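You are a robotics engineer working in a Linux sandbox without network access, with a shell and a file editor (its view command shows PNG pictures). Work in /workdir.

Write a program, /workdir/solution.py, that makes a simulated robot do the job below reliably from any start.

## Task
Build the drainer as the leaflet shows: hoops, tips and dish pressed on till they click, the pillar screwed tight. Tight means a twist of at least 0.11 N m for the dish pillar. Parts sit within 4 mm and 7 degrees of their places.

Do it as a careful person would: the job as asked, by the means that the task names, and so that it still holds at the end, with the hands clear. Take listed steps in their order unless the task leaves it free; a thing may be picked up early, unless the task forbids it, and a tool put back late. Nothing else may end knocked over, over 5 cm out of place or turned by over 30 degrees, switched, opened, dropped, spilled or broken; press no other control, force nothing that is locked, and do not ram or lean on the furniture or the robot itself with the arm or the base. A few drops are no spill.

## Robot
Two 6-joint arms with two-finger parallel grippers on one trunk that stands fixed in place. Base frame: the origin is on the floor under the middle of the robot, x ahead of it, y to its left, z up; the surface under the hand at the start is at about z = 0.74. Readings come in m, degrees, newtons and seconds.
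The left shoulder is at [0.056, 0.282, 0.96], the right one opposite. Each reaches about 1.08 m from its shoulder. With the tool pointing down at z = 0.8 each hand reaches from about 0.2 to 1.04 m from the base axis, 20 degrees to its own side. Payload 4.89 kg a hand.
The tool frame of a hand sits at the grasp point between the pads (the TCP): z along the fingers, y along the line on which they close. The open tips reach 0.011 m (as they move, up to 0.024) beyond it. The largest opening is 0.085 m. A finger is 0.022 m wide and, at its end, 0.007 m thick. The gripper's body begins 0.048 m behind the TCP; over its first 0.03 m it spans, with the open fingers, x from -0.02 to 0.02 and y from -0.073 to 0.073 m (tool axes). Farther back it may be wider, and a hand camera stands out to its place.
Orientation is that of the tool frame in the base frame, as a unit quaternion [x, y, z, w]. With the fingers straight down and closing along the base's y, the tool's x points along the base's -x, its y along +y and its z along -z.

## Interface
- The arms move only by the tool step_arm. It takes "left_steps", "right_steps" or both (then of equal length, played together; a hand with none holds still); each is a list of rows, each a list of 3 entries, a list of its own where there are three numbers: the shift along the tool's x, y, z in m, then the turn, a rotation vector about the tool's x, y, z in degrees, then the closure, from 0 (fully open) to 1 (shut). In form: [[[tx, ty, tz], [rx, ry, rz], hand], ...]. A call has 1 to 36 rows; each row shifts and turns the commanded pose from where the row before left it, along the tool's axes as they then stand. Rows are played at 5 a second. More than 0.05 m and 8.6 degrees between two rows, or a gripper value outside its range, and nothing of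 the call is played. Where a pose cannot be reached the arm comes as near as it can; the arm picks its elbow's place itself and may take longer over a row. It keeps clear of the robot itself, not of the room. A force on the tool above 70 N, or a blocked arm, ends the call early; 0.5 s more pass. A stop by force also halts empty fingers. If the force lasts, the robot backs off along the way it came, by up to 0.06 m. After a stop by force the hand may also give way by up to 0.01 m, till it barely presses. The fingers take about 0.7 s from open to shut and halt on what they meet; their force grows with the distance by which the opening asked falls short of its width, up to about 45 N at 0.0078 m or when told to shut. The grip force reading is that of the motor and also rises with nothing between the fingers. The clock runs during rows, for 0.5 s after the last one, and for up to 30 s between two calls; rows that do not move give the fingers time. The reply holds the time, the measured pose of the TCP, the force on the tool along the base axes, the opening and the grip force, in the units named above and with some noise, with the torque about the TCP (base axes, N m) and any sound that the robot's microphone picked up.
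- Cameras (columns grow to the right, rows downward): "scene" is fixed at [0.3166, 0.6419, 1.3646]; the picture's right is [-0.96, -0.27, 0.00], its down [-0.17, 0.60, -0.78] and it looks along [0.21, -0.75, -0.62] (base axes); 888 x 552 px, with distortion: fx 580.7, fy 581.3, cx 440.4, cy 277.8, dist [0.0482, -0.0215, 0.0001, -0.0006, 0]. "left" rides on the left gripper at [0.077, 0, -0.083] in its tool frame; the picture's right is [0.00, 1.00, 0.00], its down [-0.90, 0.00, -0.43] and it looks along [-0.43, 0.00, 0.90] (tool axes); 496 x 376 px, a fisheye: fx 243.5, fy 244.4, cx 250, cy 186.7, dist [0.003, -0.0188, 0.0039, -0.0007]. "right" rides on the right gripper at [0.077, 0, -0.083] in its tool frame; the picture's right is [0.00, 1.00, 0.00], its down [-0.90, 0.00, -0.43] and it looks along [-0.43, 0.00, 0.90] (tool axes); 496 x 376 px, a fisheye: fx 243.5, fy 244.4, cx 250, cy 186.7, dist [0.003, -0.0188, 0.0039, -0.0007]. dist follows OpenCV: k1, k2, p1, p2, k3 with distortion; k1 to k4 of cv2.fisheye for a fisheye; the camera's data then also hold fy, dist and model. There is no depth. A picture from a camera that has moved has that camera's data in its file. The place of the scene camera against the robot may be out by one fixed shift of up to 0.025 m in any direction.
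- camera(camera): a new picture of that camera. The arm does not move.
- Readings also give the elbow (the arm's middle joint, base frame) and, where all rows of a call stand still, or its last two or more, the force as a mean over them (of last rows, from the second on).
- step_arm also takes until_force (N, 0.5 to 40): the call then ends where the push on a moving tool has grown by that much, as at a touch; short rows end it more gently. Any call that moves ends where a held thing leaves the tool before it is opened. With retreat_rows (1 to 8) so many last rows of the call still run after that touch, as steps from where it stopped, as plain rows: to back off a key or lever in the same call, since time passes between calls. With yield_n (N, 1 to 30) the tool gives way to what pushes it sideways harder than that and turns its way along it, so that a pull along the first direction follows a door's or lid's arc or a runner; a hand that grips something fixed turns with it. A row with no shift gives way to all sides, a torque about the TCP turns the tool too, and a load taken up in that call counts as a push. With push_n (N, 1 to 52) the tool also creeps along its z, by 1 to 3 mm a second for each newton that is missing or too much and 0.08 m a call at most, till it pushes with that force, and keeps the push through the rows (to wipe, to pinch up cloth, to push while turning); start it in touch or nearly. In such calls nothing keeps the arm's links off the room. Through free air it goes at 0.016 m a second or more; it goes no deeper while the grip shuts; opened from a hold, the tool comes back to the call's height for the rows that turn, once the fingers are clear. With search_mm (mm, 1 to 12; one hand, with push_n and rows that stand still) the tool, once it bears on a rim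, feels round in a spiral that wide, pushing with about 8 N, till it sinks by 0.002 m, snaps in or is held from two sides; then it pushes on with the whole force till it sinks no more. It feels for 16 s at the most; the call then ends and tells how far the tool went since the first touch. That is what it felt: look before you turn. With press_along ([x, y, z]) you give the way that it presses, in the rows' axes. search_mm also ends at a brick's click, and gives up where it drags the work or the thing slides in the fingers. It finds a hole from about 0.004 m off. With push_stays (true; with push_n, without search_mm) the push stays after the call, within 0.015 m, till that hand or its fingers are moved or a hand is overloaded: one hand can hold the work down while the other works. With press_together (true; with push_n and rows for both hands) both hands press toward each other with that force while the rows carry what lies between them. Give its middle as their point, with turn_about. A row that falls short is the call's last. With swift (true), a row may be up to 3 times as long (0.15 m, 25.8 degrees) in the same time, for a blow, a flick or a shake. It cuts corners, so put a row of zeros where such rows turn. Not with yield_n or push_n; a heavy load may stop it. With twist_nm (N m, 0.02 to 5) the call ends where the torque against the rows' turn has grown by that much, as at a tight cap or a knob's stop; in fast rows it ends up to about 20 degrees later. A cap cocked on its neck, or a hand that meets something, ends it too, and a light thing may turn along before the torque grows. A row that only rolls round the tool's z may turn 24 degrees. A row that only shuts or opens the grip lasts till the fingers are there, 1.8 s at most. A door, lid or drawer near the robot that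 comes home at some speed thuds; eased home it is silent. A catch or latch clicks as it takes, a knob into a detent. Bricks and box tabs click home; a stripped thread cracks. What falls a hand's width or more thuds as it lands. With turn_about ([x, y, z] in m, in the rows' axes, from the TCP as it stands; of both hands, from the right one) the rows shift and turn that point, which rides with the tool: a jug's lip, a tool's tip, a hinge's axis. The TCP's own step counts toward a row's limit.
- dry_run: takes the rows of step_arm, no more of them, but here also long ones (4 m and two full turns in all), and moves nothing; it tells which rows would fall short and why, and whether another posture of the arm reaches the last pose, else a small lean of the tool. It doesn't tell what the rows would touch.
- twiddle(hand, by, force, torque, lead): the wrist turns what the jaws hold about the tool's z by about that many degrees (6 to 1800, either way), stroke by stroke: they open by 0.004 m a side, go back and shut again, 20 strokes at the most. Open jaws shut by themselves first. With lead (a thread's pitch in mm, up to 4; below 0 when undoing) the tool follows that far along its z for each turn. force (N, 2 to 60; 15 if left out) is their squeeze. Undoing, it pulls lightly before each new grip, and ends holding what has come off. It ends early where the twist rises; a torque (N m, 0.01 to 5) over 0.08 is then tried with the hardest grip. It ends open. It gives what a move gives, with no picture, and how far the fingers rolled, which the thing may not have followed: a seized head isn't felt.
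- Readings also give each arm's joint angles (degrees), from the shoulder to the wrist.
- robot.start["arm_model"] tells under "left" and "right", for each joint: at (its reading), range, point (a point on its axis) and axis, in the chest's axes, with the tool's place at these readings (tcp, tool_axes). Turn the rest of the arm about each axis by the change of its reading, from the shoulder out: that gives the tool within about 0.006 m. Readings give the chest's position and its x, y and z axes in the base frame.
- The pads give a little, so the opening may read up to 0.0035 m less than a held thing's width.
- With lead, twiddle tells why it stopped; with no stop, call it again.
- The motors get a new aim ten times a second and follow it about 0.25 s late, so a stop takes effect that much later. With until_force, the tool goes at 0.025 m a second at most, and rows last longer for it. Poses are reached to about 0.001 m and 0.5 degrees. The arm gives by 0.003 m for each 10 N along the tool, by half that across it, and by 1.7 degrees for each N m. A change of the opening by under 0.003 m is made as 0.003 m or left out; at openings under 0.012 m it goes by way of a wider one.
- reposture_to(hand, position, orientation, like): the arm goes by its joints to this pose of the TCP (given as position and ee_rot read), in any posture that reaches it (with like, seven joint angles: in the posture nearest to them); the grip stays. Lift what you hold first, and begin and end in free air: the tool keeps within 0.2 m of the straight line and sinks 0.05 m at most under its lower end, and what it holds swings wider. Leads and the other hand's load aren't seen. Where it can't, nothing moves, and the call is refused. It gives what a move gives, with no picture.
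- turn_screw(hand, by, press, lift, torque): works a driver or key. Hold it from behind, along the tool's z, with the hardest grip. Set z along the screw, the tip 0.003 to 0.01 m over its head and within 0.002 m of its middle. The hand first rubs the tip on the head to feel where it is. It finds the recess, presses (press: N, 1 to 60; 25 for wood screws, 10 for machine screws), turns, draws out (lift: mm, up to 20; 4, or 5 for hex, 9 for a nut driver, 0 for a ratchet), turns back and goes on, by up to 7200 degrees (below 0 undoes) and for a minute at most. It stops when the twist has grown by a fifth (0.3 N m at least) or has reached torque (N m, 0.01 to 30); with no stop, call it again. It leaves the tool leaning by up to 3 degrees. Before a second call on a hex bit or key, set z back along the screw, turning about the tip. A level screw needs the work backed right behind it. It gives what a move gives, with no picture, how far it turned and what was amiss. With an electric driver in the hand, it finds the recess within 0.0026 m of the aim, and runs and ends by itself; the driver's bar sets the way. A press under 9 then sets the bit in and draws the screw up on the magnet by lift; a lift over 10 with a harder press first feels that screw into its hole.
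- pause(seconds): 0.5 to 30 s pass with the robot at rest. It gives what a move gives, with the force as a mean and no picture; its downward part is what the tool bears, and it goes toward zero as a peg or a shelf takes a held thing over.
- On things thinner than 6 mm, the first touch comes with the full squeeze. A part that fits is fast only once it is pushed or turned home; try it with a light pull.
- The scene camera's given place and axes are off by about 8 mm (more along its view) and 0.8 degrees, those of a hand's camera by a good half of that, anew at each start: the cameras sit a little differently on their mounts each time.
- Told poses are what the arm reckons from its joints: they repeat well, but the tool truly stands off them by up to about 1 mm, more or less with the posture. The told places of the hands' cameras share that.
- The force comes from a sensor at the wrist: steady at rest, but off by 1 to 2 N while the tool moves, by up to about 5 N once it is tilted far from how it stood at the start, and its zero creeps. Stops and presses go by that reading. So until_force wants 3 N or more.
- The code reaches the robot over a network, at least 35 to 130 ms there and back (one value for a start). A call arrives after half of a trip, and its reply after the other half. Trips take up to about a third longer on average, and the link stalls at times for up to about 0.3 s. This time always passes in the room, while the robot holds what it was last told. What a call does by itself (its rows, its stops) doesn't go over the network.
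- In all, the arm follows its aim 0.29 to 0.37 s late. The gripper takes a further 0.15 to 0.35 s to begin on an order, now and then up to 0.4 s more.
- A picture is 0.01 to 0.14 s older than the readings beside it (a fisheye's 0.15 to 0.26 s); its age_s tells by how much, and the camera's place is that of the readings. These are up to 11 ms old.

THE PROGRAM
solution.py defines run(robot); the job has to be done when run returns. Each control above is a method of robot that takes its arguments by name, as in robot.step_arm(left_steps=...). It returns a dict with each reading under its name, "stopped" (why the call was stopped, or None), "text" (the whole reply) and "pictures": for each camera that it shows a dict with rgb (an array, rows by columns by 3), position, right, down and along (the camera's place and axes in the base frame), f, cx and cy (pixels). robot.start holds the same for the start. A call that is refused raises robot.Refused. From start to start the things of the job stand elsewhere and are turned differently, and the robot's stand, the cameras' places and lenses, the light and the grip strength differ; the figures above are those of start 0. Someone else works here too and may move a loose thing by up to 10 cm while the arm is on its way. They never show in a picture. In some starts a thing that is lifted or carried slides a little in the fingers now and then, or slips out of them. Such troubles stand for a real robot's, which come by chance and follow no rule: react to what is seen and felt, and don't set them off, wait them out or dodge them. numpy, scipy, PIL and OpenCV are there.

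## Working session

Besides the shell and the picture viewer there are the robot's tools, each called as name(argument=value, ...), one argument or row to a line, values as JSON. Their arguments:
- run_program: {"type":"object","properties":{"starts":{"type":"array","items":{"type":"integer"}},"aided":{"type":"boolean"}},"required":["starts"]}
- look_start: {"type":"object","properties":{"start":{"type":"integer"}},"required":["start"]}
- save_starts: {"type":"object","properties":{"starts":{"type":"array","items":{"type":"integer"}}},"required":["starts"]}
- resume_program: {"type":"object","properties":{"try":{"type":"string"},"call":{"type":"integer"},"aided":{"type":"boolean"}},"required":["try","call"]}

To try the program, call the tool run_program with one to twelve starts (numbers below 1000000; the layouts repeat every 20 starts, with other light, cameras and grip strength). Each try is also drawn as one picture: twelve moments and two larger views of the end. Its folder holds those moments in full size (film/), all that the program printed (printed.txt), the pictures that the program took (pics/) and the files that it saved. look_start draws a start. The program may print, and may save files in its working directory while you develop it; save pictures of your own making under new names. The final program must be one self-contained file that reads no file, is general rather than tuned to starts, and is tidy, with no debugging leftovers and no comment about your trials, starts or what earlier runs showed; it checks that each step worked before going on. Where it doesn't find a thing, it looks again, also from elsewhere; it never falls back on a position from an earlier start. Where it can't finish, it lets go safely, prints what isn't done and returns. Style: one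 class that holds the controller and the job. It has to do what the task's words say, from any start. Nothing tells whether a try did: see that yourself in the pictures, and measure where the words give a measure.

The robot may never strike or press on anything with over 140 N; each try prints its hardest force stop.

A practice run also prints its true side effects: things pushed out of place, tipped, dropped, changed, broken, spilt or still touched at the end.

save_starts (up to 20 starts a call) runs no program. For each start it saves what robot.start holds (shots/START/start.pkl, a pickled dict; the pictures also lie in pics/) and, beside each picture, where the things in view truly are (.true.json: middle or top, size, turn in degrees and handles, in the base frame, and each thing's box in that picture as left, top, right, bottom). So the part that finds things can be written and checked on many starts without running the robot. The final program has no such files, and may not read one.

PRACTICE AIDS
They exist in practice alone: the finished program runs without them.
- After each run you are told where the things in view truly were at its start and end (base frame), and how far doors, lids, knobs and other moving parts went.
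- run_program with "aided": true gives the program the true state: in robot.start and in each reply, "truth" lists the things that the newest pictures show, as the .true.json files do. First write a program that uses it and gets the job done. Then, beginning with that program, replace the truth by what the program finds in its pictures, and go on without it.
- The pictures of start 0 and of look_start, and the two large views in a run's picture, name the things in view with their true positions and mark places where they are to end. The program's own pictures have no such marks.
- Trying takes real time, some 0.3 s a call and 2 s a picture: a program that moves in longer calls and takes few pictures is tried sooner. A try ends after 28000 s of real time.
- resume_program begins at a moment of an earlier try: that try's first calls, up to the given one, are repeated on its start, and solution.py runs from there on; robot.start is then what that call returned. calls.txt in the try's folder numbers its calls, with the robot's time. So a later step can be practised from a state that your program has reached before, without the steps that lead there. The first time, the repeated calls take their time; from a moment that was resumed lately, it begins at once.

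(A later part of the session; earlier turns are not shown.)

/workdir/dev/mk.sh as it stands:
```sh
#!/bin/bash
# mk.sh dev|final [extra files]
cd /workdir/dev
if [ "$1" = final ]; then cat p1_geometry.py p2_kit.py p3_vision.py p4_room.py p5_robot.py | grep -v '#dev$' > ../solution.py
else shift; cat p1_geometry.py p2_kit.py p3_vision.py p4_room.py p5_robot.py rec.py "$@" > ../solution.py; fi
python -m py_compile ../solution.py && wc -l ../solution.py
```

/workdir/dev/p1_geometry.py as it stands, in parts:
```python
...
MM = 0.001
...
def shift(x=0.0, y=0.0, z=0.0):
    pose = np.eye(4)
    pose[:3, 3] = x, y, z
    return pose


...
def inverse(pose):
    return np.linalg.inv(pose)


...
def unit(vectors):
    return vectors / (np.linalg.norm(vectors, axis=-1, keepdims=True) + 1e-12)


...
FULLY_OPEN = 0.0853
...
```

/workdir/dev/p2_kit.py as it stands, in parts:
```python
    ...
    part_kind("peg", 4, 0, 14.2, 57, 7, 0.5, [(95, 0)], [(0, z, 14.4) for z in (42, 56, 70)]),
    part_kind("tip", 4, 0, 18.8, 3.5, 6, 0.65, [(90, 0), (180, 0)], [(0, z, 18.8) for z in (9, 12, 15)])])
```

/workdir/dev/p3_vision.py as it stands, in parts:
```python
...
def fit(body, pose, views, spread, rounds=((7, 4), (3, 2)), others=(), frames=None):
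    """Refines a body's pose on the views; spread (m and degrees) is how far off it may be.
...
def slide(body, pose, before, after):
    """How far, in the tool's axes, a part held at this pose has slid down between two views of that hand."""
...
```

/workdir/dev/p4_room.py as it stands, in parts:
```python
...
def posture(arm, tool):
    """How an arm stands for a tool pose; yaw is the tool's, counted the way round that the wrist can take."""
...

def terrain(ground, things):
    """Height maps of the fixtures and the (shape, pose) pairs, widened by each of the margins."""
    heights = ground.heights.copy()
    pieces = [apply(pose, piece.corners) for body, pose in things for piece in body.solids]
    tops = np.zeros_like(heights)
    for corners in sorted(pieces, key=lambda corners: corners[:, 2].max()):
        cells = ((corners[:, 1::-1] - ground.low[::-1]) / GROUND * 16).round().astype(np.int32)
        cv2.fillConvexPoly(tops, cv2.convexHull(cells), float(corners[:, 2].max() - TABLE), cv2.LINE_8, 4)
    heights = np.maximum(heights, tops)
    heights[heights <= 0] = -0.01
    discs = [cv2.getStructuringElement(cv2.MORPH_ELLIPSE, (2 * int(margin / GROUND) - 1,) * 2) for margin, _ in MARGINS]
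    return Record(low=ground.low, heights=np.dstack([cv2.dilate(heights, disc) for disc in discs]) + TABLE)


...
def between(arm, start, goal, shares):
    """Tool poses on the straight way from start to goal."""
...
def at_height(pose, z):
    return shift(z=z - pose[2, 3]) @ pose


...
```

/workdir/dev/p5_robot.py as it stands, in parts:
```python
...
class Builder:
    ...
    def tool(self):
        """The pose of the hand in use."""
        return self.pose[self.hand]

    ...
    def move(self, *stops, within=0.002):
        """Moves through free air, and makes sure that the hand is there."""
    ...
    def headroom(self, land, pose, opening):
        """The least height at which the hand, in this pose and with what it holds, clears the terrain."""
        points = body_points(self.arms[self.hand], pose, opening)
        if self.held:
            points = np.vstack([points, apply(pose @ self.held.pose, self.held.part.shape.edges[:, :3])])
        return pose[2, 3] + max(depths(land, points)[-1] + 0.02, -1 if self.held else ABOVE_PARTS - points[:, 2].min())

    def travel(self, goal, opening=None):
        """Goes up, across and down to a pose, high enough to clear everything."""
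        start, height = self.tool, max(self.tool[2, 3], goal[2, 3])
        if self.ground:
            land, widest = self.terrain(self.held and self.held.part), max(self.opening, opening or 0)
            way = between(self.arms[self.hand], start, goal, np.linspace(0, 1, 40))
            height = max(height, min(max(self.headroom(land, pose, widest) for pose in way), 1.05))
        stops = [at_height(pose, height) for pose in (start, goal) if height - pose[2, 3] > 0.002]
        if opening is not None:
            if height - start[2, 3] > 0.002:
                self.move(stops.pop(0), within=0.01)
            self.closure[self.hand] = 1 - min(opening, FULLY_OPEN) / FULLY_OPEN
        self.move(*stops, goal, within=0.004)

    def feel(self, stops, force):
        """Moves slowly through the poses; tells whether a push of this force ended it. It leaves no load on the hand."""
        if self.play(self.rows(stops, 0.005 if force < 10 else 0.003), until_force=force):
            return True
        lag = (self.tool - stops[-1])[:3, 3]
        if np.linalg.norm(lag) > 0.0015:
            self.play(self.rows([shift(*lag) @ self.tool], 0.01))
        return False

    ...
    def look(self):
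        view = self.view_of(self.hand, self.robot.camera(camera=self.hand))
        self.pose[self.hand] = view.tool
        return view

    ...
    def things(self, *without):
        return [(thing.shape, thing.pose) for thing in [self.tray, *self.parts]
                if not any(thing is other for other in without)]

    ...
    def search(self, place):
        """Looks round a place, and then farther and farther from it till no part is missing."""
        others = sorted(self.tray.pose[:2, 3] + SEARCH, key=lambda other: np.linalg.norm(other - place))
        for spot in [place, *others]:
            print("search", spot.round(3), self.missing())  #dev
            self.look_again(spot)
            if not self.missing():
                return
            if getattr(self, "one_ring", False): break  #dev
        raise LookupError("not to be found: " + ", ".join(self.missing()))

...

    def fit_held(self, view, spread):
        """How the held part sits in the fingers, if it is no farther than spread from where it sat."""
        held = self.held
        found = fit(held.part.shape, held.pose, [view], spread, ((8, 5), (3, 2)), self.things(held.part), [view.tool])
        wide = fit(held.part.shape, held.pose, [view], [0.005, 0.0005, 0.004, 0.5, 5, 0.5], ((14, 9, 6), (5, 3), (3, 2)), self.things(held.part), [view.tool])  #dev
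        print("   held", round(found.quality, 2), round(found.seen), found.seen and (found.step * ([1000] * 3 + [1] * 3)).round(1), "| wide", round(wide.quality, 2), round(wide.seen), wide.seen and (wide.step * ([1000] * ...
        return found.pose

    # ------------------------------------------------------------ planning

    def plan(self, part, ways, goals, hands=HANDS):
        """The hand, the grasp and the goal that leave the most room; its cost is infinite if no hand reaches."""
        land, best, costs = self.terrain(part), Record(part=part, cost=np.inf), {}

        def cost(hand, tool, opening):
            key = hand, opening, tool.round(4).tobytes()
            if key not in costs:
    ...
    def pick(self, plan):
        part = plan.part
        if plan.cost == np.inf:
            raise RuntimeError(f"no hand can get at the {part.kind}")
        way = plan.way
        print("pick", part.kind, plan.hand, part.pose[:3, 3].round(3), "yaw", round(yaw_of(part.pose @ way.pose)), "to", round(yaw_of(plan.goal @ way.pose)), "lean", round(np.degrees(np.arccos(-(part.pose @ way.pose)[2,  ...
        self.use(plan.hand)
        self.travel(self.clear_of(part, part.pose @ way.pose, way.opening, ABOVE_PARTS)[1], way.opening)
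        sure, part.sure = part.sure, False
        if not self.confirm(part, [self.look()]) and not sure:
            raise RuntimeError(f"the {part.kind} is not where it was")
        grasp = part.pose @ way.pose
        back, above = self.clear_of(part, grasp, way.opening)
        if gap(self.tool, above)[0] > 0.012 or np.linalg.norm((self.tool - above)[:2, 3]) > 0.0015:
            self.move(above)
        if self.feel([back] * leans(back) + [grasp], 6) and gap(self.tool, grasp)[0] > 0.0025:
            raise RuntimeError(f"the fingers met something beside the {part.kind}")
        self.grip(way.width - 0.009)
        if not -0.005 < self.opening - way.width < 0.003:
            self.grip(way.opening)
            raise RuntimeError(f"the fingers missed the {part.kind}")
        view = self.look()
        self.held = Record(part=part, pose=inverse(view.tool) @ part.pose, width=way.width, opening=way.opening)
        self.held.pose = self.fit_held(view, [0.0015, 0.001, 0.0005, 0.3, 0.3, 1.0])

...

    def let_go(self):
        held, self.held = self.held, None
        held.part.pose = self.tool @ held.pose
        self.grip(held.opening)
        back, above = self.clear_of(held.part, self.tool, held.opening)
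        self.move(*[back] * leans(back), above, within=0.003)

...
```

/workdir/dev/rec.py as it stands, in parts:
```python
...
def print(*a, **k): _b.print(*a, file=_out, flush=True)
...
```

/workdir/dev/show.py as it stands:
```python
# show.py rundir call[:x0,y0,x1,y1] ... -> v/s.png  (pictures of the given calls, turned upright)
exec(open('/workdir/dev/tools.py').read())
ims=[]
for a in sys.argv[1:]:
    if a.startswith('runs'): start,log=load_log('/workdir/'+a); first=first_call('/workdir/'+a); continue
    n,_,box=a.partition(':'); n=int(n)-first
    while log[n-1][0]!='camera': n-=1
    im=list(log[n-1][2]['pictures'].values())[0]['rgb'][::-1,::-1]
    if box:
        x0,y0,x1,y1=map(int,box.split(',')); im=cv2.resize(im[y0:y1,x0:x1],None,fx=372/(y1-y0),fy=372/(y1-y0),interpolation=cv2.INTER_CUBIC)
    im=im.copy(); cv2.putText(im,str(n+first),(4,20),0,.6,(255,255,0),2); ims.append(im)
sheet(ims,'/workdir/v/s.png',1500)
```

```bash
cd /workdir; python - <<'E'
p='dev/p5_robot.py'; s=open(p).read()
old=s[s.index("    def fit_held(self, view, spread):"):s.index("    # ------------------------------------------------------------ planning")]
s=s.replace(old,"")
old=s[s.index("        self.held = Record(part=part, pose=inverse(view.tool)"):s.index("    def let_go(self):")]
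new='''        found = fit(part.shape, inverse(view.tool) @ part.pose, [view], [0.0015, 0.001, 0.0005, 0.3, 0.3, 1.0],
                    others=self.things(part), frames=[view.tool])
        print("   held", round(found.quality, 2), round(found.seen), found.seen and (found.step * ([1000] * 3 + [1] * 3)).round(1), self.opening)  #dev
        self.held = Record(part=part, pose=found.pose, view=view, width=way.width, opening=way.opening)

    def carry(self, goal):
        """Takes the held part to a pose, and looks there whether it has slid in the fingers."""
        held = self.held
        self.travel(goal @ inverse(held.pose))
        view = self.look()
        if slide(held.part.shape, held.pose, held.view, view).any(): print("   SLID", slide(held.part.shape, held.pose, held.view, view) / MM)  #dev
        held.pose, held.view = shift(*slide(held.part.shape, held.pose, held.view, view)) @ held.pose, view
        return view

'''
s=s.replace(old,new)
old=s[s.index("    def travel(self, goal, opening=None):"):s.index("    def feel(self")]
new='''    def travel(self, goal, opening=None):
        """Goes up, across and down to a pose, high enough to clear everything."""
        arm, start, height = self.arms[self.hand], self.tool, max(self.tool[2, 3], goal[2, 3])
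        if self.ground:
            land, widest = self.terrain(self.held and self.held.part), max(self.opening, opening or 0)
            way = between(arm, start, goal, np.linspace(0, 1, 40))
            height = min(max(self.headroom(land, pose, widest) for pose in way), 1.05)
        up, down = ([drawn_in(arm, at_height(pose, height))] * int(height - pose[2, 3] > 0.002) for pose in (start, goal))
        if opening is not None:
            if up:
                self.move(up.pop(), within=0.01)
            self.closure[self.hand] = 1 - min(opening, FULLY_OPEN) / FULLY_OPEN
        self.move(*up, *down, goal, within=0.004)

'''
s=s.replace(old,new)
open(p,'w').write(s)
p='dev/p4_room.py'; s=open(p).read()
s=s.replace('''def terrain(ground, things):''','''def drawn_in(arm, tool):
    """The tool pose, moved toward the shoulder as far as is needed to reach it."""
    inward = unit(arm.base[:2] - tool[:2, 3])
    poses = [shift(*distance * inward) @ tool for distance in np.arange(0, 0.15, 0.005)]
    return next((pose for pose in poses if posture(arm, pose).stretch < 0.99), tool)


def terrain(ground, things):''')
open(p,'w').write(s)
p='dev/p2_kit.py'; s=open(p).read()
s=s.replace("[(90, 0), (180, 0)], [(0, z, 18.8)","[(90, 0)], [(0, z, 18.8)")
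open(p,'w').write(s)
p='dev/p5_robot.py'; s=open(p).read()
s=s.replace('''            if getattr(self, "one_ring", False): break  #dev''','''            if getattr(self, "one_ring", False) and self.robot.n > 60 and self.doubts: break  #dev''')
open(p,'w').write(s)
E
dev/mk.sh dev; for s in 2 5 6 9; do grep 'pick\|height\|press\|pushed' runs/008_start$s/log.txt | awk '/^pick/{printf "\n%s %s:", $2,$3} /height/{sub(/.*height /,""); sub(/\] .*/,"]"); printf " %s",$0} /pushed|pressed/{printf " %s%s",$2,($1=="pressed"?$3:"")}' | tr '\n' '|' | sed 's/  */ /g'; echo; done
```

```text
1475 ../solution.py
|hoop left: [ 0.4 -0.1 1. ] True|hoop left: [ 0.6 -0.2 1.5] True|hoop left: [0.6 0.3 1.4] True|hoop left: [0.4 0.2 1.5] True|hoop left: [-0. -0.2 1.3] True|hoop left: [-0.2 0. 1.3] True|cup right: [-0.1 -0.4 -0.3]|divider right: [0.7 0.8 0.4]|pillar right:|pillar right: [-0.4 0. 6. ]|dish left: [ 0.2 0.2 -0.9] True|peg left: [ 0.2 -0.1 0.1]|peg left: [ 0. -0.7 -0.1]|peg left: [ 0.4 0.2 -0.2]|tip left: [0.1 0.4 1.5] True|tip left: [0. 0.3 1.8] True|tip left: [ 0.5 -0.2 1.7] True
|hoop left: [-0.2 -0.3 1.5] True|hoop left: [-0.1 0.1 1.5] True|hoop left: [-0. -0.2 1.2] True|hoop left: [-1. 0.1 1.3] True|hoop left: [-0.2 0.7 1.4] True|hoop left: [0.3 0.5 1.2] True|cup right: [-0.1 -0.2 0. ]|divider right: [-0.1 -0.4 0.3]|pillar left:|pillar left: [ 0. -0. 3.7]|dish left: [-0.1 0.1 1.6] False 32False 52True|peg left: [ 0.4 0.6 -0.3]|peg left: [-0.1 0.3 -0.3]|peg right: [-0.3 -0.6 0. ]|peg right: [-0.3 0.6 -0.5]|tip right: [ 0.3 -0.2 1.5] True|tip right: [0.5 0.1 1.5] True|tip right: [0.3 0.2 1.8] True|tip left: [-0.1 -0.3 1.5] True
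|hoop left: [ 0.6 -0.3 1.3] True|hoop left: [ 0. -0.1 3.1]|hoop left: [0. 0.3 6.4] [0.7 0.1 1.5] True|hoop left: [ 0. -0.1 1.4] True|hoop left: [ 0.4 -0.2 1.4] True|hoop left: [0.1 0.1 1.1] True|cup right: [-0.2 -0.3 -0.1]|divider right: [-0.1 0.6 0.4]|pillar right:|pillar right: [0.1 0. 5.5]|dish right: [0.4 0.1 1.7] False 32False 52True|peg right: [ 0.3 -0.5 -0.5]|peg right: [-0.6 0.4 -0.1]|peg right: [-0. -0.1 -1.9]|peg right: [ 0. -0.1 0.3]|tip right: [-0.4 0.5 1.3] True|tip right: [ 0. -0.1 1.3] True|tip left: [0.3 0.5 1.8] True
|hoop left: [ 0.5 -0.3 1.6] True|hoop left: [0.6 0. 1.2] True|hoop right: [ 0.7 -0.5 1.2] True|hoop left: [-0.1 -0.3 1.3] True|hoop left: [0.6 0.1 1.1] True|hoop left: [0.1 0.7 1.2] True|cup left: [0. 0.1 8.1] [-0.2 0.2 -0.7]|divider right: [-0.2 0. 0.6]|pillar left:|pillar left: [ 0.1 -0.2 5.6]|dish left: [ 0.4 -0.3 1.6] False 32False 52True|peg left: [-0. 0. -0.1]|peg right: [-0.1 0.1 -0.1]|peg right: [-0.4 -0.4 -0.3]|peg right: [-0.2 -0. -0.3]|tip right: [ 0.1 -0.3 1.4] True|tip right: [-0.1 -0.2 1.8] True|tip left: [ 0.2 -0.2 1.5] True|tip right: [-0.3 -0.1 1.5] True
```

run_program(
  starts=[1,3,4,8,10,11,12,14,15,16,17,19],
)

```text
start 1: the program ran to its end; ended at 612 s after 330 calls; force stops 0; side effects: none; picture: runs/009_start1/film.png
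truly, at the start (base frame, m): cup peg middle [0.781, -0.028, 0.787], turned -78.0 degrees; cup peg middle [0.499, -0.127, 0.787], turned 144.0 degrees; cup peg middle [0.625, -0.202, 0.787], turned -177.0 degrees; cup peg middle [0.499, -0.052, 0.787], turned 98.0 degrees; chopstick cup middle [0.652, -0.316, 0.78], turned 32.0 degrees; cup divider middle [0.828, -0.235, 0.787], turned -2.0 degrees; plate hoop middle [0.474, 0.305, 0.776], turned -158.0 degrees; plate hoop middle [0.538, 0.263, 0.776], turned -172.0 degrees; plate hoop middle [0.588, 0.277, 0.776], turned 171.0 degrees; plate hoop middle [0.628, 0.294, 0.776], turned -180.0 degrees; plate hoop middle [0.688, 0.254, 0.776], turned 155.0 degrees; plate hoop middle [0.756, 0.267, 0.776], turned -171.0 degrees; peg tip middle [0.684, 0.352, 0.751], turned -109.0 degrees; peg tip middle [0.498, 0.03, 0.751], turned -88.0 degrees; peg tip middle [0.412, -0.104, 0.751], turned 129.0 degrees; peg tip middle [0.472, 0.217, 0.751], turned 103.0 degrees
truly, at the end (base frame, m): cup peg middle [0.574, 0.149, 0.795], turned -79.0 degrees; cup peg middle [0.574, 0.037, 0.795], turned 143.0 degrees; cup peg middle [0.574, 0.092, 0.795], turned -178.0 degrees; cup peg middle [0.573, -0.019, 0.795], turned 99.0 degrees; chopstick cup middle [0.689, -0.075, 0.788], turned 0.0 degrees; cup divider middle [0.69, -0.075, 0.799], turned -1.0 degrees; plate hoop middle [0.668, 0.053, 0.785], turned -90.0 degrees; plate hoop middle [0.668, 0.086, 0.785], turned -90.0 degrees; plate hoop middle [0.668, 0.119, 0.785], turned 90.0 degrees; plate hoop middle [0.669, 0.152, 0.785], turned 89.0 degrees; plate hoop middle [0.667, -0.013, 0.785], turned 90.0 degrees; plate hoop middle [0.668, 0.02, 0.785], turned -90.0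 degrees; peg tip middle [0.574, 0.149, 0.844], turned -111.0 degrees; peg tip middle [0.574, 0.092, 0.844], turned -90.0 degrees; peg tip middle [0.573, -0.019, 0.844], turned 131.0 degrees; peg tip middle [0.574, 0.037, 0.844], turned 108.0 degrees
END hhhhhhcdpdpppptttt mishaps 0
real 2239 s, cpu 21 s, calls 330, 277 MB

start 3: the program ran to its end; ended at 621 s after 333 calls; force stops 0; side effects: none; picture: runs/009_start3/film.png
truly, at the start (base frame, m): cup peg middle [0.778, 0.129, 0.787], turned -159.0 degrees; cup peg middle [0.466, -0.288, 0.787], turned 71.0 degrees; cup peg middle [0.653, -0.259, 0.787], turned -118.0 degrees; cup peg middle [0.786, -0.06, 0.787], turned 25.0 degrees; chopstick cup middle [0.738, -0.227, 0.78], turned 36.0 degrees; cup divider middle [0.584, -0.201, 0.787], turned 62.0 degrees; plate hoop middle [0.486, 0.339, 0.776], turned -170.0 degrees; plate hoop middle [0.501, 0.212, 0.776], turned -178.0 degrees; plate hoop middle [0.583, 0.265, 0.776], turned -165.0 degrees; plate hoop middle [0.641, 0.295, 0.776], turned -175.0 degrees; plate hoop middle [0.681, 0.293, 0.776], turned 176.0 degrees; plate hoop middle [0.794, 0.247, 0.776], turned -177.0 degrees; peg tip middle [0.49, 0.136, 0.751], turned -90.0 degrees; peg tip middle [0.559, 0.356, 0.751], turned -60.0 degrees; peg tip middle [0.475, -0.218, 0.751], turned -100.0 degrees; peg tip middle [0.666, -0.17, 0.751], turned 100.0 degrees
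truly, at the end (base frame, m): cup peg middle [0.574, 0.148, 0.795], turned -159.0 degrees; cup peg middle [0.574, 0.036, 0.795], turned 70.0 degrees; cup peg middle [0.574, -0.02, 0.795], turned -118.0 degrees; cup peg middle [0.574, 0.092, 0.795], turned 25.0 degrees; chopstick cup middle [0.69, -0.076, 0.788], turned 0.0 degrees; cup divider middle [0.69, -0.076, 0.799], turned 91.0 degrees; plate hoop middle [0.668, 0.053, 0.785], turned -90.0 degrees; plate hoop middle [0.668, 0.02, 0.785], turned -90.0 degrees; plate hoop middle [0.668, -0.013, 0.785], turned -90.0 degrees; plate hoop middle [0.668, 0.119, 0.785], turned -90.0 degrees; plate hoop middle [0.668, 0.152, 0.785], turned 90.0 degrees; plate hoop middle [0.668, 0.086, 0.785], turned -90.0 degrees; peg tip middle [0.574, -0.02, 0.844], turned -90.0 degrees; peg tip middle [0.574, 0.092, 0.844], turned -71.0 degrees; peg tip middle [0.574, 0.036, 0.844], turned -107.0 degrees; peg tip middle [0.574, 0.148, 0.844], turned 99.0 degrees
END hhhhhhcdpdpppptttt mishaps 0
real 2114 s, cpu 21 s, calls 333, 278 MB

start 4: the program ran to its end; ended at 617 s after 308 calls; force stops 0; side effects: none; picture: runs/009_start4/film.png
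truly, at the start (base frame, m): cup peg middle [0.745, -0.357, 0.787], turned 77.0 degrees; cup peg middle [0.686, -0.326, 0.787], turned -5.0 degrees; cup peg middle [0.743, -0.257, 0.787], turned 7.0 degrees; cup peg middle [0.538, -0.365, 0.787], turned -52.0 degrees; chopstick cup middle [0.577, -0.281, 0.78], turned -57.0 degrees; cup divider middle [0.473, -0.372, 0.787], turned -116.0 degrees; plate hoop middle [0.463, 0.173, 0.776], turned -171.0 degrees; plate hoop middle [0.509, 0.126, 0.776], turned -179.0 degrees; plate hoop middle [0.592, 0.204, 0.776], turned -171.0 degrees; plate hoop middle [0.642, 0.189, 0.776], turned -176.0 degrees; plate hoop middle [0.688, 0.185, 0.776], turned -180.0 degrees; plate hoop middle [0.766, 0.223, 0.776], turned -158.0 degrees; peg tip middle [0.641, 0.106, 0.751], turned -121.0 degrees; peg tip middle [0.429, -0.132, 0.751], turned 48.0 degrees; peg tip middle [0.441, -0.07, 0.751], turned -81.0 degrees; peg tip middle [0.481, -0.304, 0.751], turned -134.0 degrees
truly, at the end (base frame, m): cup peg middle [0.574, 0.049, 0.795], turned 76.0 degrees; cup peg middle [0.574, -0.063, 0.795], turned -6.0 degrees; cup peg middle [0.574, -0.119, 0.795], turned 9.0 degrees; cup peg middle [0.574, -0.007, 0.795], turned -53.0 degrees; chopstick cup middle [0.689, -0.174, 0.788], turned -90.0 degrees; cup divider middle [0.69, -0.175, 0.799], turned -89.0 degrees; plate hoop middle [0.463, 0.173, 0.776], turned -171.0 degrees; plate hoop middle [0.509, 0.126, 0.776], turned -179.0 degrees; plate hoop middle [0.668, -0.079, 0.785], turned -90.0 degrees; plate hoop middle [0.668, -0.046, 0.786], turned -90.0 degrees; plate hoop middle [0.688, 0.185, 0.776], turned -180.0 degrees; plate hoop middle [0.667, -0.112, 0.785],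 turned 90.0 degrees; peg tip middle [0.574, 0.049, 0.844], turned -126.0 degrees; peg tip middle [0.574, -0.063, 0.844], turned 37.0 degrees; peg tip middle [0.574, -0.119, 0.844], turned -72.0 degrees; peg tip middle [0.574, -0.007, 0.844], turned -142.0 degrees
83 the hoop slipped out of the fingers
94 not to be found: hoop
END hhcdpdpppptttt mishaps 1
real 2130 s, cpu 30 s, calls 308, 278 MB

start 8: the program ran to its end; ended at 609 s after 331 calls; force stops 0; side effects: none; picture: runs/009_start8/film.png
truly, at the start (base frame, m): cup peg middle [0.734, -0.167, 0.787], turned 58.0 degrees; cup peg middle [0.758, -0.263, 0.787], turned 38.0 degrees; cup peg middle [0.579, -0.182, 0.787], turned 157.0 degrees; cup peg middle [0.744, 0.031, 0.787], turned -139.0 degrees; chopstick cup middle [0.652, -0.241, 0.78], turned -131.0 degrees; cup divider middle [0.411, 0.004, 0.787], turned 155.0 degrees; plate hoop middle [0.442, 0.195, 0.776], turned 179.0 degrees; plate hoop middle [0.481, 0.332, 0.776], turned 168.0 degrees; plate hoop middle [0.54, 0.248, 0.776], turned 172.0 degrees; plate hoop middle [0.596, 0.263, 0.776], turned 174.0 degrees; plate hoop middle [0.641, 0.32, 0.776], turned -178.0 degrees; plate hoop middle [0.739, 0.231, 0.776], turned 158.0 degrees; peg tip middle [0.428, 0.089, 0.751], turned -151.0 degrees; peg tip middle [0.401, 0.4, 0.751], turned 97.0 degrees; peg tip middle [0.398, -0.161, 0.751], turned -163.0 degrees; peg tip middle [0.436, -0.117, 0.751], turned -22.0 degrees
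truly, at the end (base frame, m): cup peg middle [0.524, 0.092, 0.795], turned 58.0 degrees; cup peg middle [0.524, 0.148, 0.795], turned 39.0 degrees; cup peg middle [0.524, -0.02, 0.795], turned 158.0 degrees; cup peg middle [0.524, 0.036, 0.795], turned -140.0 degrees; chopstick cup middle [0.64, -0.075, 0.788], turned -90.0 degrees; cup divider middle [0.64, -0.075, 0.799], turned -179.0 degrees; plate hoop middle [0.618, 0.086, 0.785], turned 90.0 degrees; plate hoop middle [0.618, 0.152, 0.785], turned 90.0 degrees; plate hoop middle [0.618, 0.02, 0.785], turned 90.0 degrees; plate hoop middle [0.618, 0.053, 0.785], turned 90.0 degrees; plate hoop middle [0.618, 0.119, 0.785], turned 90.0 degrees; plate hoop middle [0.618, -0.013, 0.785], turned 90.0 degrees; peg tip middle [0.524, 0.036, 0.844], turned -148.0 degrees; peg tip middle [0.524, 0.148, 0.844], turned 99.0 degrees; peg tip middle [0.524, 0.092, 0.844], turned -163.0 degrees; peg tip middle [0.524, -0.02, 0.844], turned -22.0 degrees
END hhhhhhcdpdpppptttt mishaps 0
real 2057 s, cpu 23 s, calls 331, 277 MB

start 10: the program ran to its end; ended at 662 s after 342 calls; force stops 0; side effects: none; picture: runs/009_start10/film.png
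truly, at the start (base frame, m): cup peg middle [0.479, -0.322, 0.787], turned 13.0 degrees; cup peg middle [0.681, -0.291, 0.787], turned 11.0 degrees; cup peg middle [0.833, 0.08, 0.787], turned 36.0 degrees; cup peg middle [0.509, -0.261, 0.787], turned -14.0 degrees; chopstick cup middle [0.754, -0.273, 0.78], turned 107.0 degrees; cup divider middle [0.639, -0.223, 0.787], turned 46.0 degrees; plate hoop middle [0.495, 0.128, 0.776], turned 150.0 degrees; plate hoop middle [0.574, 0.212, 0.776], turned 177.0 degrees; plate hoop middle [0.635, 0.283, 0.776], turned 160.0 degrees; plate hoop middle [0.696, 0.235, 0.776], turned -179.0 degrees; plate hoop middle [0.747, 0.227, 0.776], turned -177.0 degrees; plate hoop middle [0.794, 0.202, 0.776], turned 169.0 degrees; peg tip middle [0.514, 0.339, 0.751], turned -20.0 degrees; peg tip middle [0.477, -0.04, 0.751], turned -154.0 degrees; peg tip middle [0.558, 0.126, 0.751], turned -59.0 degrees; peg tip middle [0.547, -0.041, 0.751], turned -5.0 degrees
truly, at the end (base frame, m): cup peg middle [0.623, 0.043, 0.795], turned 13.0 degrees; cup peg middle [0.623, -0.013, 0.795], turned 11.0 degrees; cup peg middle [0.624, 0.099, 0.795], turned 35.0 degrees; cup peg middle [0.623, -0.069, 0.795], turned -13.0 degrees; chopstick cup middle [0.739, -0.124, 0.788], turned -180.0 degrees; cup divider middle [0.74, -0.125, 0.799], turned 90.0 degrees; plate hoop middle [0.717, -0.063, 0.785], turned 90.0 degrees; plate hoop middle [0.717, 0.003, 0.785], turned 90.0 degrees; plate hoop middle [0.717, -0.03, 0.785], turned 90.0 degrees; plate hoop middle [0.718, 0.069, 0.785], turned -90.0 degrees; plate hoop middle [0.718, 0.036, 0.785], turned 90.0 degrees; plate hoop middle [0.718, 0.102, 0.785], turned 90.0 degrees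; peg tip middle [0.623, -0.013, 0.844], turned -21.0 degrees; peg tip middle [0.623, -0.069, 0.844], turned -154.0 degrees; peg tip middle [0.623, 0.043, 0.844], turned -59.0 degrees; peg tip middle [0.624, 0.099, 0.844], turned -4.0 degrees
END hhhhhhcdpdpppptttt mishaps 0
real 2217 s, cpu 21 s, calls 342, 278 MB

start 11: the program ran to its end; ended at 689 s after 356 calls; force stops 0; side effects: none; picture: runs/009_start11/film.png
truly, at the start (base frame, m): cup peg middle [0.855, -0.25, 0.787], turned -134.0 degrees; cup peg middle [0.773, -0.171, 0.787], turned 175.0 degrees; cup peg middle [0.722, -0.17, 0.787], turned 85.0 degrees; cup peg middle [0.796, -0.245, 0.787], turned -107.0 degrees; chopstick cup middle [0.563, -0.284, 0.78], turned -104.0 degrees; cup divider middle [0.559, -0.103, 0.787], turned 14.0 degrees; plate hoop middle [0.557, 0.293, 0.776], turned -165.0 degrees; plate hoop middle [0.63, 0.256, 0.776], turned -175.0 degrees; plate hoop middle [0.683, 0.249, 0.776], turned 170.0 degrees; plate hoop middle [0.726, 0.291, 0.776], turned -178.0 degrees; plate hoop middle [0.802, 0.288, 0.776], turned -176.0 degrees; plate hoop middle [0.843, 0.311, 0.776], turned 175.0 degrees; peg tip middle [0.6, 0.102, 0.751], turned -99.0 degrees; peg tip middle [0.697, 0.382, 0.751], turned -134.0 degrees; peg tip middle [0.592, 0.05, 0.751], turned -111.0 degrees; peg tip middle [0.603, -0.005, 0.751], turned -155.0 degrees
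truly, at the end (base frame, m): cup peg middle [0.674, 0.148, 0.795], turned -134.0 degrees; cup peg middle [0.674, 0.036, 0.795], turned 175.0 degrees; cup peg middle [0.674, -0.02, 0.795], turned 40.0 degrees; cup peg middle [0.674, 0.092, 0.795], turned -107.0 degrees; chopstick cup middle [0.79, -0.075, 0.788], turned -90.0 degrees; cup divider middle [0.79, -0.075, 0.799], turned 0.0 degrees; plate hoop middle [0.768, 0.02, 0.785], turned -90.0 degrees; plate hoop middle [0.768, -0.013, 0.785], turned -90.0 degrees; plate hoop middle [0.768, 0.053, 0.785], turned 90.0 degrees; plate hoop middle [0.768, 0.086, 0.785], turned -90.0 degrees; plate hoop middle [0.768, 0.152, 0.785], turned 90.0 degrees; plate hoop middle [0.768, 0.119, 0.785], turned 90.0 degrees; peg tip middle [0.674, 0.092, 0.844], turned -99.0 degrees; peg tip middle [0.674, 0.148, 0.844], turned -129.0 degrees; peg tip middle [0.674, 0.036, 0.844], turned -112.0 degrees; peg tip middle [0.674, -0.02, 0.844], turned -153.0 degrees
151 the cup is not where it was
END hhhhhhcdpdpppptttt mishaps 1
real 2279 s, cpu 29 s, calls 356, 278 MB

start 12: the program ran to its end; ended at 625 s after 313 calls; force stops 0; side effects: none; picture: runs/009_start12/film.png
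truly, at the start (base frame, m): cup peg middle [0.397, -0.065, 0.787], turned -155.0 degrees; cup peg middle [0.618, -0.114, 0.787], turned -114.0 degrees; cup peg middle [0.451, 0.032, 0.787], turned 145.0 degrees; cup peg middle [0.758, -0.209, 0.787], turned -53.0 degrees; chopstick cup middle [0.666, -0.197, 0.78], turned -73.0 degrees; cup divider middle [0.546, -0.174, 0.787], turned 81.0 degrees; plate hoop middle [0.441, 0.322, 0.776], turned 180.0 degrees; plate hoop middle [0.488, 0.305, 0.776], turned 172.0 degrees; plate hoop middle [0.546, 0.371, 0.776], turned -173.0 degrees; plate hoop middle [0.583, 0.316, 0.776], turned -179.0 degrees; plate hoop middle [0.637, 0.321, 0.776], turned 166.0 degrees; plate hoop middle [0.712, 0.328, 0.776], turned -176.0 degrees; peg tip middle [0.373, 0.393, 0.751], turned -125.0 degrees; peg tip middle [0.38, 0.097, 0.751], turned -133.0 degrees; peg tip middle [0.402, 0.26, 0.751], turned -38.0 degrees; peg tip middle [0.713, 0.04, 0.751], turned 10.0 degrees
truly, at the end (base frame, m): cup peg middle [0.523, 0.086, 0.795], turned -156.0 degrees; cup peg middle [0.524, 0.142, 0.795], turned -114.0 degrees; cup peg middle [0.523, 0.03, 0.795], turned 143.0 degrees; cup peg middle [0.524, 0.198, 0.795], turned -53.0 degrees; chopstick cup middle [0.639, -0.026, 0.788], turned -90.0 degrees; cup divider middle [0.639, -0.026, 0.799], turned 90.0 degrees; plate hoop middle [0.618, 0.136, 0.785], turned 89.0 degrees; plate hoop middle [0.617, 0.103, 0.785], turned 90.0 degrees; plate hoop middle [0.618, 0.169, 0.786], turned -90.0 degrees; plate hoop middle [0.583, 0.316, 0.776], turned -179.0 degrees; plate hoop middle [0.617, 0.037, 0.785], turned 90.0 degrees; plate hoop middle [0.617, 0.07, 0.785], turned -90.0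 degrees; peg tip middle [0.524, 0.198, 0.844], turned -125.0 degrees; peg tip middle [0.523, 0.03, 0.844], turned -135.0 degrees; peg tip middle [0.523, 0.086, 0.844], turned -37.0 degrees; peg tip middle [0.524, 0.142, 0.844], turned 7.0 degrees
112 the hoop slipped out of the fingers
123 not to be found: hoop
END hhhhcdpdpppptttt mishaps 1
real 2118 s, cpu 25 s, calls 313, 277 MB

start 14: the program ran to its end; ended at 759 s after 393 calls; force stops 0; side effects: none; picture: runs/009_start14/film.png
truly, at the start (base frame, m): cup peg middle [0.647, -0.216, 0.787], turned -28.0 degrees; cup peg middle [0.549, -0.019, 0.787], turned 152.0 degrees; cup peg middle [0.875, -0.217, 0.787], turned 93.0 degrees; cup peg middle [0.526, -0.356, 0.787], turned 102.0 degrees; chopstick cup middle [0.514, -0.289, 0.78], turned -93.0 degrees; cup divider middle [0.613, -0.364, 0.787], turned 107.0 degrees; plate hoop middle [0.525, 0.232, 0.776], turned 166.0 degrees; plate hoop middle [0.586, 0.252, 0.776], turned 167.0 degrees; plate hoop middle [0.647, 0.267, 0.776], turned -173.0 degrees; plate hoop middle [0.705, 0.221, 0.776], turned 178.0 degrees; plate hoop middle [0.754, 0.222, 0.776], turned 179.0 degrees; plate hoop middle [0.798, 0.229, 0.776], turned 178.0 degrees; peg tip middle [0.51, 0.331, 0.751], turned 3.0 degrees; peg tip middle [0.533, 0.151, 0.751], turned -35.0 degrees; peg tip middle [0.557, 0.073, 0.751], turned 82.0 degrees; peg tip middle [0.508, 0.094, 0.751], turned 49.0 degrees
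truly, at the end (base frame, m): cup peg middle [0.623, -0.014, 0.795], turned -24.0 degrees; cup peg middle [0.623, -0.07, 0.795], turned 152.0 degrees; cup peg middle [0.623, 0.042, 0.795], turned 123.0 degrees; cup peg middle [0.624, 0.098, 0.795], turned 175.0 degrees; chopstick cup middle [0.739, -0.125, 0.788], turned -90.0 degrees; cup divider middle [0.738, -0.126, 0.799], turned 90.0 degrees; plate hoop middle [0.717, -0.03, 0.785], turned 90.0 degrees; plate hoop middle [0.717, -0.063, 0.785], turned 90.0 degrees; plate hoop middle [0.718, 0.003, 0.785], turned 90.0 degrees; plate hoop middle [0.718, 0.036, 0.785], turned 90.0 degrees; plate hoop middle [0.718, 0.069, 0.785], turned 90.0 degrees; plate hoop middle [0.718, 0.102, 0.785], turned 90.0 degrees; peg tip middle [0.623, 0.042, 0.844], turned 2.0 degrees; peg tip middle [0.623, -0.014, 0.844], turned -35.0 degrees; peg tip middle [0.624, 0.098, 0.844], turned 83.0 degrees; peg tip middle [0.623, -0.07, 0.844], turned 49.0 degrees
114 the hoop slipped out of the fingers
148 the hoop slipped out of the fingers
282 the peg is not where it was
END hhhhhhcdpdpppptttt mishaps 3
real 2641 s, cpu 27 s, calls 393, 277 MB

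start 15: the program ran to its end; ended at 303 s after 187 calls; force stops 0; side effects: none; picture: runs/009_start15/film.png
truly, at the start (base frame, m): cup peg middle [0.779, -0.308, 0.787], turned -88.0 degrees; cup peg middle [0.796, -0.438, 0.787], turned 143.0 degrees; cup peg middle [0.653, -0.323, 0.787], turned 170.0 degrees; cup peg middle [0.932, -0.398, 0.787], turned 106.0 degrees; chopstick cup middle [0.616, -0.401, 0.78], turned -164.0 degrees; cup divider middle [0.499, -0.224, 0.787], turned 56.0 degrees; plate hoop middle [0.538, 0.158, 0.776], turned 176.0 degrees; plate hoop middle [0.587, 0.149, 0.776], turned 177.0 degrees; plate hoop middle [0.641, 0.173, 0.776], turned -168.0 degrees; plate hoop middle [0.698, 0.173, 0.776], turned -174.0 degrees; plate hoop middle [0.866, 0.009, 0.776], turned 166.0 degrees; plate hoop middle [0.812, 0.082, 0.776], turned -179.0 degrees; peg tip middle [0.474, 0.117, 0.751], turned -4.0 degrees; peg tip middle [0.513, 0.06, 0.751], turned -38.0 degrees; peg tip middle [0.72, -0.358, 0.751], turned -109.0 degrees; peg tip middle [0.527, -0.135, 0.751], turned 152.0 degrees
truly, at the end (base frame, m): cup peg middle [0.779, -0.308, 0.787], turned -88.0 degrees; cup peg middle [0.796, -0.438, 0.787], turned 143.0 degrees; cup peg middle [0.653, -0.323, 0.787], turned 170.0 degrees; cup peg middle [0.932, -0.398, 0.787], turned 106.0 degrees; chopstick cup middle [0.616, -0.401, 0.78], turned -164.0 degrees; cup divider middle [0.499, -0.224, 0.787], turned 56.0 degrees; plate hoop middle [0.718, -0.096, 0.785], turned 90.0 degrees; plate hoop middle [0.718, -0.129, 0.785], turned 90.0 degrees; plate hoop middle [0.718, -0.162, 0.785], turned -90.0 degrees; plate hoop middle [0.718, -0.063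, 0.785], turned 90.0 degrees; plate hoop middle [0.866, 0.009, 0.776], turned 166.0 degrees; plate hoop middle [0.718, -0.03, 0.785], turned -90.0 degrees; peg tip middle [0.474, 0.117, 0.751], turned -4.0 degrees; peg tip middle [0.513, 0.06, 0.751], turned -38.0 degrees; peg tip middle [0.72, -0.358, 0.751], turned -109.0 degrees; peg tip middle [0.527, -0.135, 0.751], turned 152.0 degrees
120 no hand can get at the hoop
131 no hand can get at the hoop
142 no hand can get at the hoop
149 no hand can get at the hoop
160 no hand can get at the hoop
167 no hand can get at the hoop
174 no hand can get at the hoop
185 no hand can get at the hoop
END hhhhh mishaps 8
real 975 s, cpu 13 s, calls 187, 278 MB

start 16: the program ran to its end; ended at 645 s after 326 calls; force stops 0; side effects: none; picture: runs/009_start16/film.png
truly, at the start (base frame, m): cup peg middle [0.426, -0.339, 0.787], turned -132.0 degrees; cup peg middle [0.676, -0.352, 0.787], turned -76.0 degrees; cup peg middle [0.673, -0.291, 0.787], turned 54.0 degrees; cup peg middle [0.591, -0.329, 0.787], turned 101.0 degrees; chopstick cup middle [0.754, -0.293, 0.78], turned -170.0 degrees; cup divider middle [0.551, -0.211, 0.787], turned -179.0 degrees; plate hoop middle [0.469, 0.258, 0.776], turned 150.0 degrees; plate hoop middle [0.537, 0.243, 0.776], turned 168.0 degrees; plate hoop middle [0.585, 0.221, 0.776], turned -179.0 degrees; plate hoop middle [0.623, 0.264, 0.776], turned -180.0 degrees; plate hoop middle [0.682, 0.275, 0.776], turned 157.0 degrees; plate hoop middle [0.74, 0.235, 0.776], turned -180.0 degrees; peg tip middle [0.437, 0.171, 0.751], turned 130.0 degrees; peg tip middle [0.439, -0.109, 0.751], turned 114.0 degrees; peg tip middle [0.468, 0.083, 0.751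], turned -34.0 degrees; peg tip middle [0.478, -0.254, 0.751], turned -7.0 degrees
truly, at the end (base frame, m): cup peg middle [0.574, 0.099, 0.795], turned -131.0 degrees; cup peg middle [0.574, 0.043, 0.795], turned -76.0 degrees; cup peg middle [0.575, -0.069, 0.795], turned 55.0 degrees; cup peg middle [0.574, -0.013, 0.795], turned 101.0 degrees; chopstick cup middle [0.691, -0.123, 0.788], turned -89.0 degrees; cup divider middle [0.691, -0.124, 0.799], turned -180.0 degrees; plate hoop middle [0.669, -0.062, 0.785], turned 91.0 degrees; plate hoop middle [0.669, 0.004, 0.785], turned 90.0 degrees; plate hoop middle [0.668, 0.07, 0.785], turned -90.0 degrees; plate hoop middle [0.668, 0.037, 0.785], turned -90.0 degrees; plate hoop middle [0.669, -0.029, 0.785], turned 90.0 degrees; plate hoop middle [0.668, 0.103, 0.785], turned 90.0 degrees; peg tip middle [0.574, 0.043, 0.844], turned 131.0 degrees; peg tip middle [0.575, -0.069, 0.844], turned 110.0 degrees; peg tip middle [0.574, -0.013, 0.844], turned -35.0 degrees; peg tip middle [0.574, 0.099, 0.844], turned -1.0 degrees
END hhhhhhcdpdpppptttt mishaps 0
real 2368 s, cpu 20 s, calls 326, 278 MB

start 17: the program ran to its end; ended at 639 s after 345 calls; force stops 0; side effects: none; picture: runs/009_start17/film.png
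truly, at the start (base frame, m): cup peg middle [0.659, -0.404, 0.787], turned 132.0 degrees; cup peg middle [0.776, -0.28, 0.787], turned -46.0 degrees; cup peg middle [0.778, -0.391, 0.787], turned 127.0 degrees; cup peg middle [0.553, -0.314, 0.787], turned 33.0 degrees; chopstick cup middle [0.69, -0.325, 0.78], turned -93.0 degrees; cup divider middle [0.522, -0.4, 0.787], turned 173.0 degrees; plate hoop middle [0.461, 0.16, 0.776], turned -171.0 degrees; plate hoop middle [0.515, 0.095, 0.776], turned -171.0 degrees; plate hoop middle [0.581, 0.171, 0.776], turned -162.0 degrees; plate hoop middle [0.644, 0.165, 0.776], turned 178.0 degrees; plate hoop middle [0.783, 0.014, 0.776], turned 161.0 degrees; plate hoop middle [0.737, 0.138, 0.776], turned -167.0 degrees; peg tip middle [0.478, -0.24, 0.751], turned 134.0 degrees; peg tip middle [0.421, -0.033, 0.751], turned -85.0 degrees; peg tip middle [0.423, -0.197, 0.751], turned 128.0 degrees; peg tip middle [0.414, 0.033, 0.751], turned 176.0 degrees
truly, at the end (base frame, m): cup peg middle [0.574, -0.058, 0.795], turned 133.0 degrees; cup peg middle [0.573, -0.114, 0.795], turned -46.0 degrees; cup peg middle [0.574, -0.002, 0.795], turned 127.0 degrees; cup peg middle [0.573, -0.17, 0.795], turned 33.0 degrees; chopstick cup middle [0.69, -0.224, 0.788], turned -90.0 degrees; cup divider middle [0.689, -0.224, 0.799], turned 180.0 degrees; plate hoop middle [0.667, -0.097, 0.785], turned -90.0 degrees; plate hoop middle [0.667, -0.163, 0.785], turned -90.0 degrees; plate hoop middle [0.667, -0.13, 0.785], turned -90.0 degrees; plate hoop middle [0.667, -0.064, 0.785], turned 90.0 degrees; plate hoop middle [0.667, 0.002, 0.785], turned 90.0 degrees; plate hoop middle [0.667, -0.031, 0.785], turned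 90.0 degrees; peg tip middle [0.573, -0.17, 0.844], turned 137.0 degrees; peg tip middle [0.573, -0.114, 0.844], turned -84.0 degrees; peg tip middle [0.574, -0.002, 0.844], turned 131.0 degrees; peg tip middle [0.574, -0.058, 0.844], turned -178.0 degrees
END hhhhhhcdpdpppptttt mishaps 0
real 2321 s, cpu 22 s, calls 345, 278 MB

start 19: the program ran to its end; ended at 631 s after 334 calls; force stops 0; side effects: none; picture: runs/009_start19/film.png
truly, at the start (base frame, m): cup peg middle [0.771, -0.221, 0.787], turned -33.0 degrees; cup peg middle [0.689, -0.169, 0.787], turned -74.0 degrees; cup peg middle [0.786, -0.006, 0.787], turned 166.0 degrees; cup peg middle [0.54, -0.257, 0.787], turned -97.0 degrees; chopstick cup middle [0.59, -0.185, 0.78], turned 5.0 degrees; cup divider middle [0.444, -0.246, 0.787], turned 5.0 degrees; plate hoop middle [0.477, 0.229, 0.776], turned 166.0 degrees; plate hoop middle [0.528, 0.256, 0.776], turned -177.0 degrees; plate hoop middle [0.581, 0.252, 0.776], turned 178.0 degrees; plate hoop middle [0.624, 0.321, 0.776], turned 176.0 degrees; plate hoop middle [0.686, 0.323, 0.776], turned 180.0 degrees; plate hoop middle [0.744, 0.314, 0.776], turned -158.0 degrees; peg tip middle [0.486, 0.066, 0.751], turned -19.0 degrees; peg tip middle [0.422, 0.272, 0.751], turned -31.0 degrees; peg tip middle [0.466, 0.012, 0.751], turned -36.0 degrees; peg tip middle [0.412, -0.081, 0.751], turned 67.0 degrees
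truly, at the end (base frame, m): cup peg middle [0.573, 0.093, 0.795], turned -33.0 degrees; cup peg middle [0.572, -0.02, 0.795], turned -75.0 degrees; cup peg middle [0.573, 0.148, 0.795], turned 165.0 degrees; cup peg middle [0.572, 0.037, 0.795], turned -97.0 degrees; chopstick cup middle [0.688, -0.075, 0.788], turned 0.0 degrees; cup divider middle [0.688, -0.076, 0.799], turned -1.0 degrees; plate hoop middle [0.666, -0.013, 0.785], turned 89.0 degrees; plate hoop middle [0.667, 0.053, 0.785], turned -91.0 degrees; plate hoop middle [0.666, 0.02, 0.785], turned 90.0 degrees; plate hoop middle [0.667, 0.086, 0.785], turned 90.0 degrees; plate hoop middle [0.667, 0.152, 0.785], turned 89.0 degrees; plate hoop middle [0.667, 0.119, 0.785], turned 90.0 degrees; peg tip middle [0.572, 0.037, 0.844], turned -19.0 degrees; peg tip middle [0.573, 0.093, 0.844], turned -36.0 degrees; peg tip middle [0.572, -0.02, 0.844], turned -40.0 degrees; peg tip middle [0.573, 0.148, 0.844], turned 69.0 degrees
END hhhhhhcdpdpppptttt mishaps 0
real 2112 s, cpu 30 s, calls 334, 278 MB
```

```bash
cd /workdir; for d in runs/009_start*; do echo -n "$d: "; grep 'pick\|SLID\|Mishap\|left the tool\|height' $d/log.txt | awk '/^pick/{k=$2; n=0} /SLID/{printf "%s-slid(%s) ",k,$0} /left the tool/{printf "%s-slip(row %s) ",k,$8} /Mishap/{printf "[%s] ",$0} /height/{n++; if(n>1) printf "%s-rim ",k}' | sed 's/  */ /g'; echo; done; grep -B7 -A22 'left the tool' runs/009_start14/log.txt | cut -c1-170
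```

```text
runs/009_start1: hoop-slid( SLID [-0.01369231 0.02042025 3.49991365]) hoop-rim hoop-rim 
runs/009_start10: dish-rim peg-rim 
runs/009_start11: hoop-rim [Mishap: the cup is not where it was] 
runs/009_start12: hoop-slid( SLID [-0.00194449 -0.02636119 6.99995009]) hoop-slip(row 22) [Mishap: the hoop slipped out of the fingers] 
runs/009_start14: hoop-rim hoop-rim hoop-slip(row in) [Mishap: the hoop slipped out of the fingers] hoop-rim hoop-slip(row 5) [Mishap: the hoop slipped out of the fingers] [Mishap: the peg is not where it was] 
runs/009_start15: [Mishap: no hand can get at the hoop] [Mishap: no hand can get at the hoop] [Mishap: no hand can get at the hoop] [Mishap: no hand can get at the hoop] [Mishap: no hand can get at the hoop] [Mishap: no hand can get at the hoop] [Mishap: no hand can get at the hoop] [Mishap: no hand can get at the hoop] 
runs/009_start16: hoop-rim hoop-rim 
runs/009_start17: hoop-rim cup-rim 
runs/009_start19: hoop-rim 
runs/009_start3: hoop-slid( SLID [-0.04141777 -0.03726031 3.99961201]) hoop-rim hoop-slid( SLID [-0.02933058 -0.06425528 6.99964363]) hoop-rim 
runs/009_start4: hoop-slid( SLID [ 0.01548116 -0.02886804 4.49988077]) hoop-slip(row 22) [Mishap: the hoop slipped out of the fingers] cup-rim 
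runs/009_start8: hoop-slid( SLID [-0.02720563 0.02308689 5.9998939 ]) cup-rim 
   pushed True [-0.1, -0.6, 0.7]
   tray 0.78 2874 [ 0.04 -0.14 -0.2   0.05 -0.03 -0.  ]
   seated 0.91 160 [-0.14  0.06 -0.1  -0.1  -0.14  0.01]
== checkpoint 106
pick hoop left [0.755 0.225 0.74 ] yaw 90 to 0 lean 0 cost 5.7 t 188.1
   confirm hoop 0.81 378 [-0.3 -1.3  0. ]
   held 0.9 217 [-0.3  0.6 -0.   0.1 -0.1 -0.2] 0.0101
      #114 step_arm {} 201.4 ['heard: thud', 'stopped in row 11 (left hand): the held thing left the tool; the commanded pose is now the']
Mishap: the hoop slipped out of the fingers
== checkpoint 114
search [0.737 0.152] {'hoop': 1}
   tray 0.82 9213 [ 0.03 -0.19 -1.04  0.05 -0.2  -0.01]
   confirm tip 0.9 213 [0.6 0.4 0. ]
   confirm hoop 0.89 973 [-0.2  1.2  0. ]
  part hoop [0.746 0.184 0.74 ] 0.97 tilt 0
== checkpoint 125
pick hoop left [0.746 0.184 0.74 ] yaw 65 to 0 lean 0 cost 5.1 t 218.2
   confirm hoop 0.95 325 [-0.3  0.3  0. ]
   held 0.91 219 [ 0.3  0.8 -0.2  0.3 -0.   0.3] 0.0101
   tray 0.77 2348 [ 0.2   0.12 -0.36 -0.01 -0.08 -0.09]
   height [ 0.2 -0.1  5.7] [-0.1, -0.9, 0.3] False
   height [-0.1 -0.1  1.4] [-0.3, -0.6, 0.8] False
      #137 step_arm {'until_force': 24} 243.0 ['heard: snap']
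   pushed True [-0.6, 0.8, -1.3]
   tray 0.73 2378 [ 0.01  0.02 -0.14  0.03 -0.07 -0.  ]
   seated 0.92 165 [-0.08  0.12 -0.07 -0.19 -0.11  0.14]
== checkpoint 140
pick hoop left [0.798 0.23  0.74 ] yaw 88 to 0 lean 0 cost 5.2 t 245.8
   confirm hoop 0.9 374 [-0.2 -0.2  0. ]
   held 0.89 207 [-0.6  0.5  0.1  0.2 -0.1  0. ] 0.0101
      #148 step_arm {} 257.5 ['stopped in row 5 (left hand): the held thing left the tool; the commanded pose is now the ']
Mishap: the hoop slipped out of the fingers
== checkpoint 148
search [0.797 0.23 ] {'hoop': 1}
  part hoop [0.799 0.229 0.74 ] 0.94 tilt 0
== checkpoint 159
pick hoop left [0.799 0.229 0.74 ] yaw 88 to 0 lean 0 cost 5.2 t 273.5
   confirm hoop 0.83 375 [-0.4  0.6  0. ]
   held 0.88 218 [ 1.2  0.5 -0.   0.3 -0.1  0.2] 0.0101
   tray 0.76 1603 [-0.07 -0.39 -0.63  0.06 -0.09 -0.09]
   height [-0.3  0.5  1.3] [-0.3, -0.6, 1.0] False
      #170 step_arm {'until_force': 24} 297.3 ['heard: snap']
   pushed True [-0.6, -0.1, 0.8]
   tray 0.74 1672 [ 0.04  0.24 -0.43  0.14  0.   -0.02]
   seated 0.91 166 [-0.11  0.23 -0.16 -0.29 -0.13  0.14]
== checkpoint 173
pick cup right [ 0.514 -0.289  0.74 ] yaw 88 to 90 lean 0 cost 0.8 t 300.0
   confirm cup 0.86 666 [-0.4 -0.8  0. ]
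   held 0.84 660 [-0.3 -0.6  0.2  0.1 -0.7 -0.3] 0.0565
   tray 0.83 733 [-1.   -0.57 -0.45  0.05 -0.07  0.07]
   height [ 0.1 -0.6  0.1] [0.1, -0.3, -0.2] False
   tray 0.87 898 [ 0.31  0.05 -0.07  0.08 -0.1   0.08]
   seated 0.89 629 [-0.11  0.07 -0.26  0.89 -0.17 -0.34]
```

```bash
cd /workdir; python dev/show.py runs/007_start1 149 153 157 runs/007_start3 71 75 79
```

```text
(no output)
```

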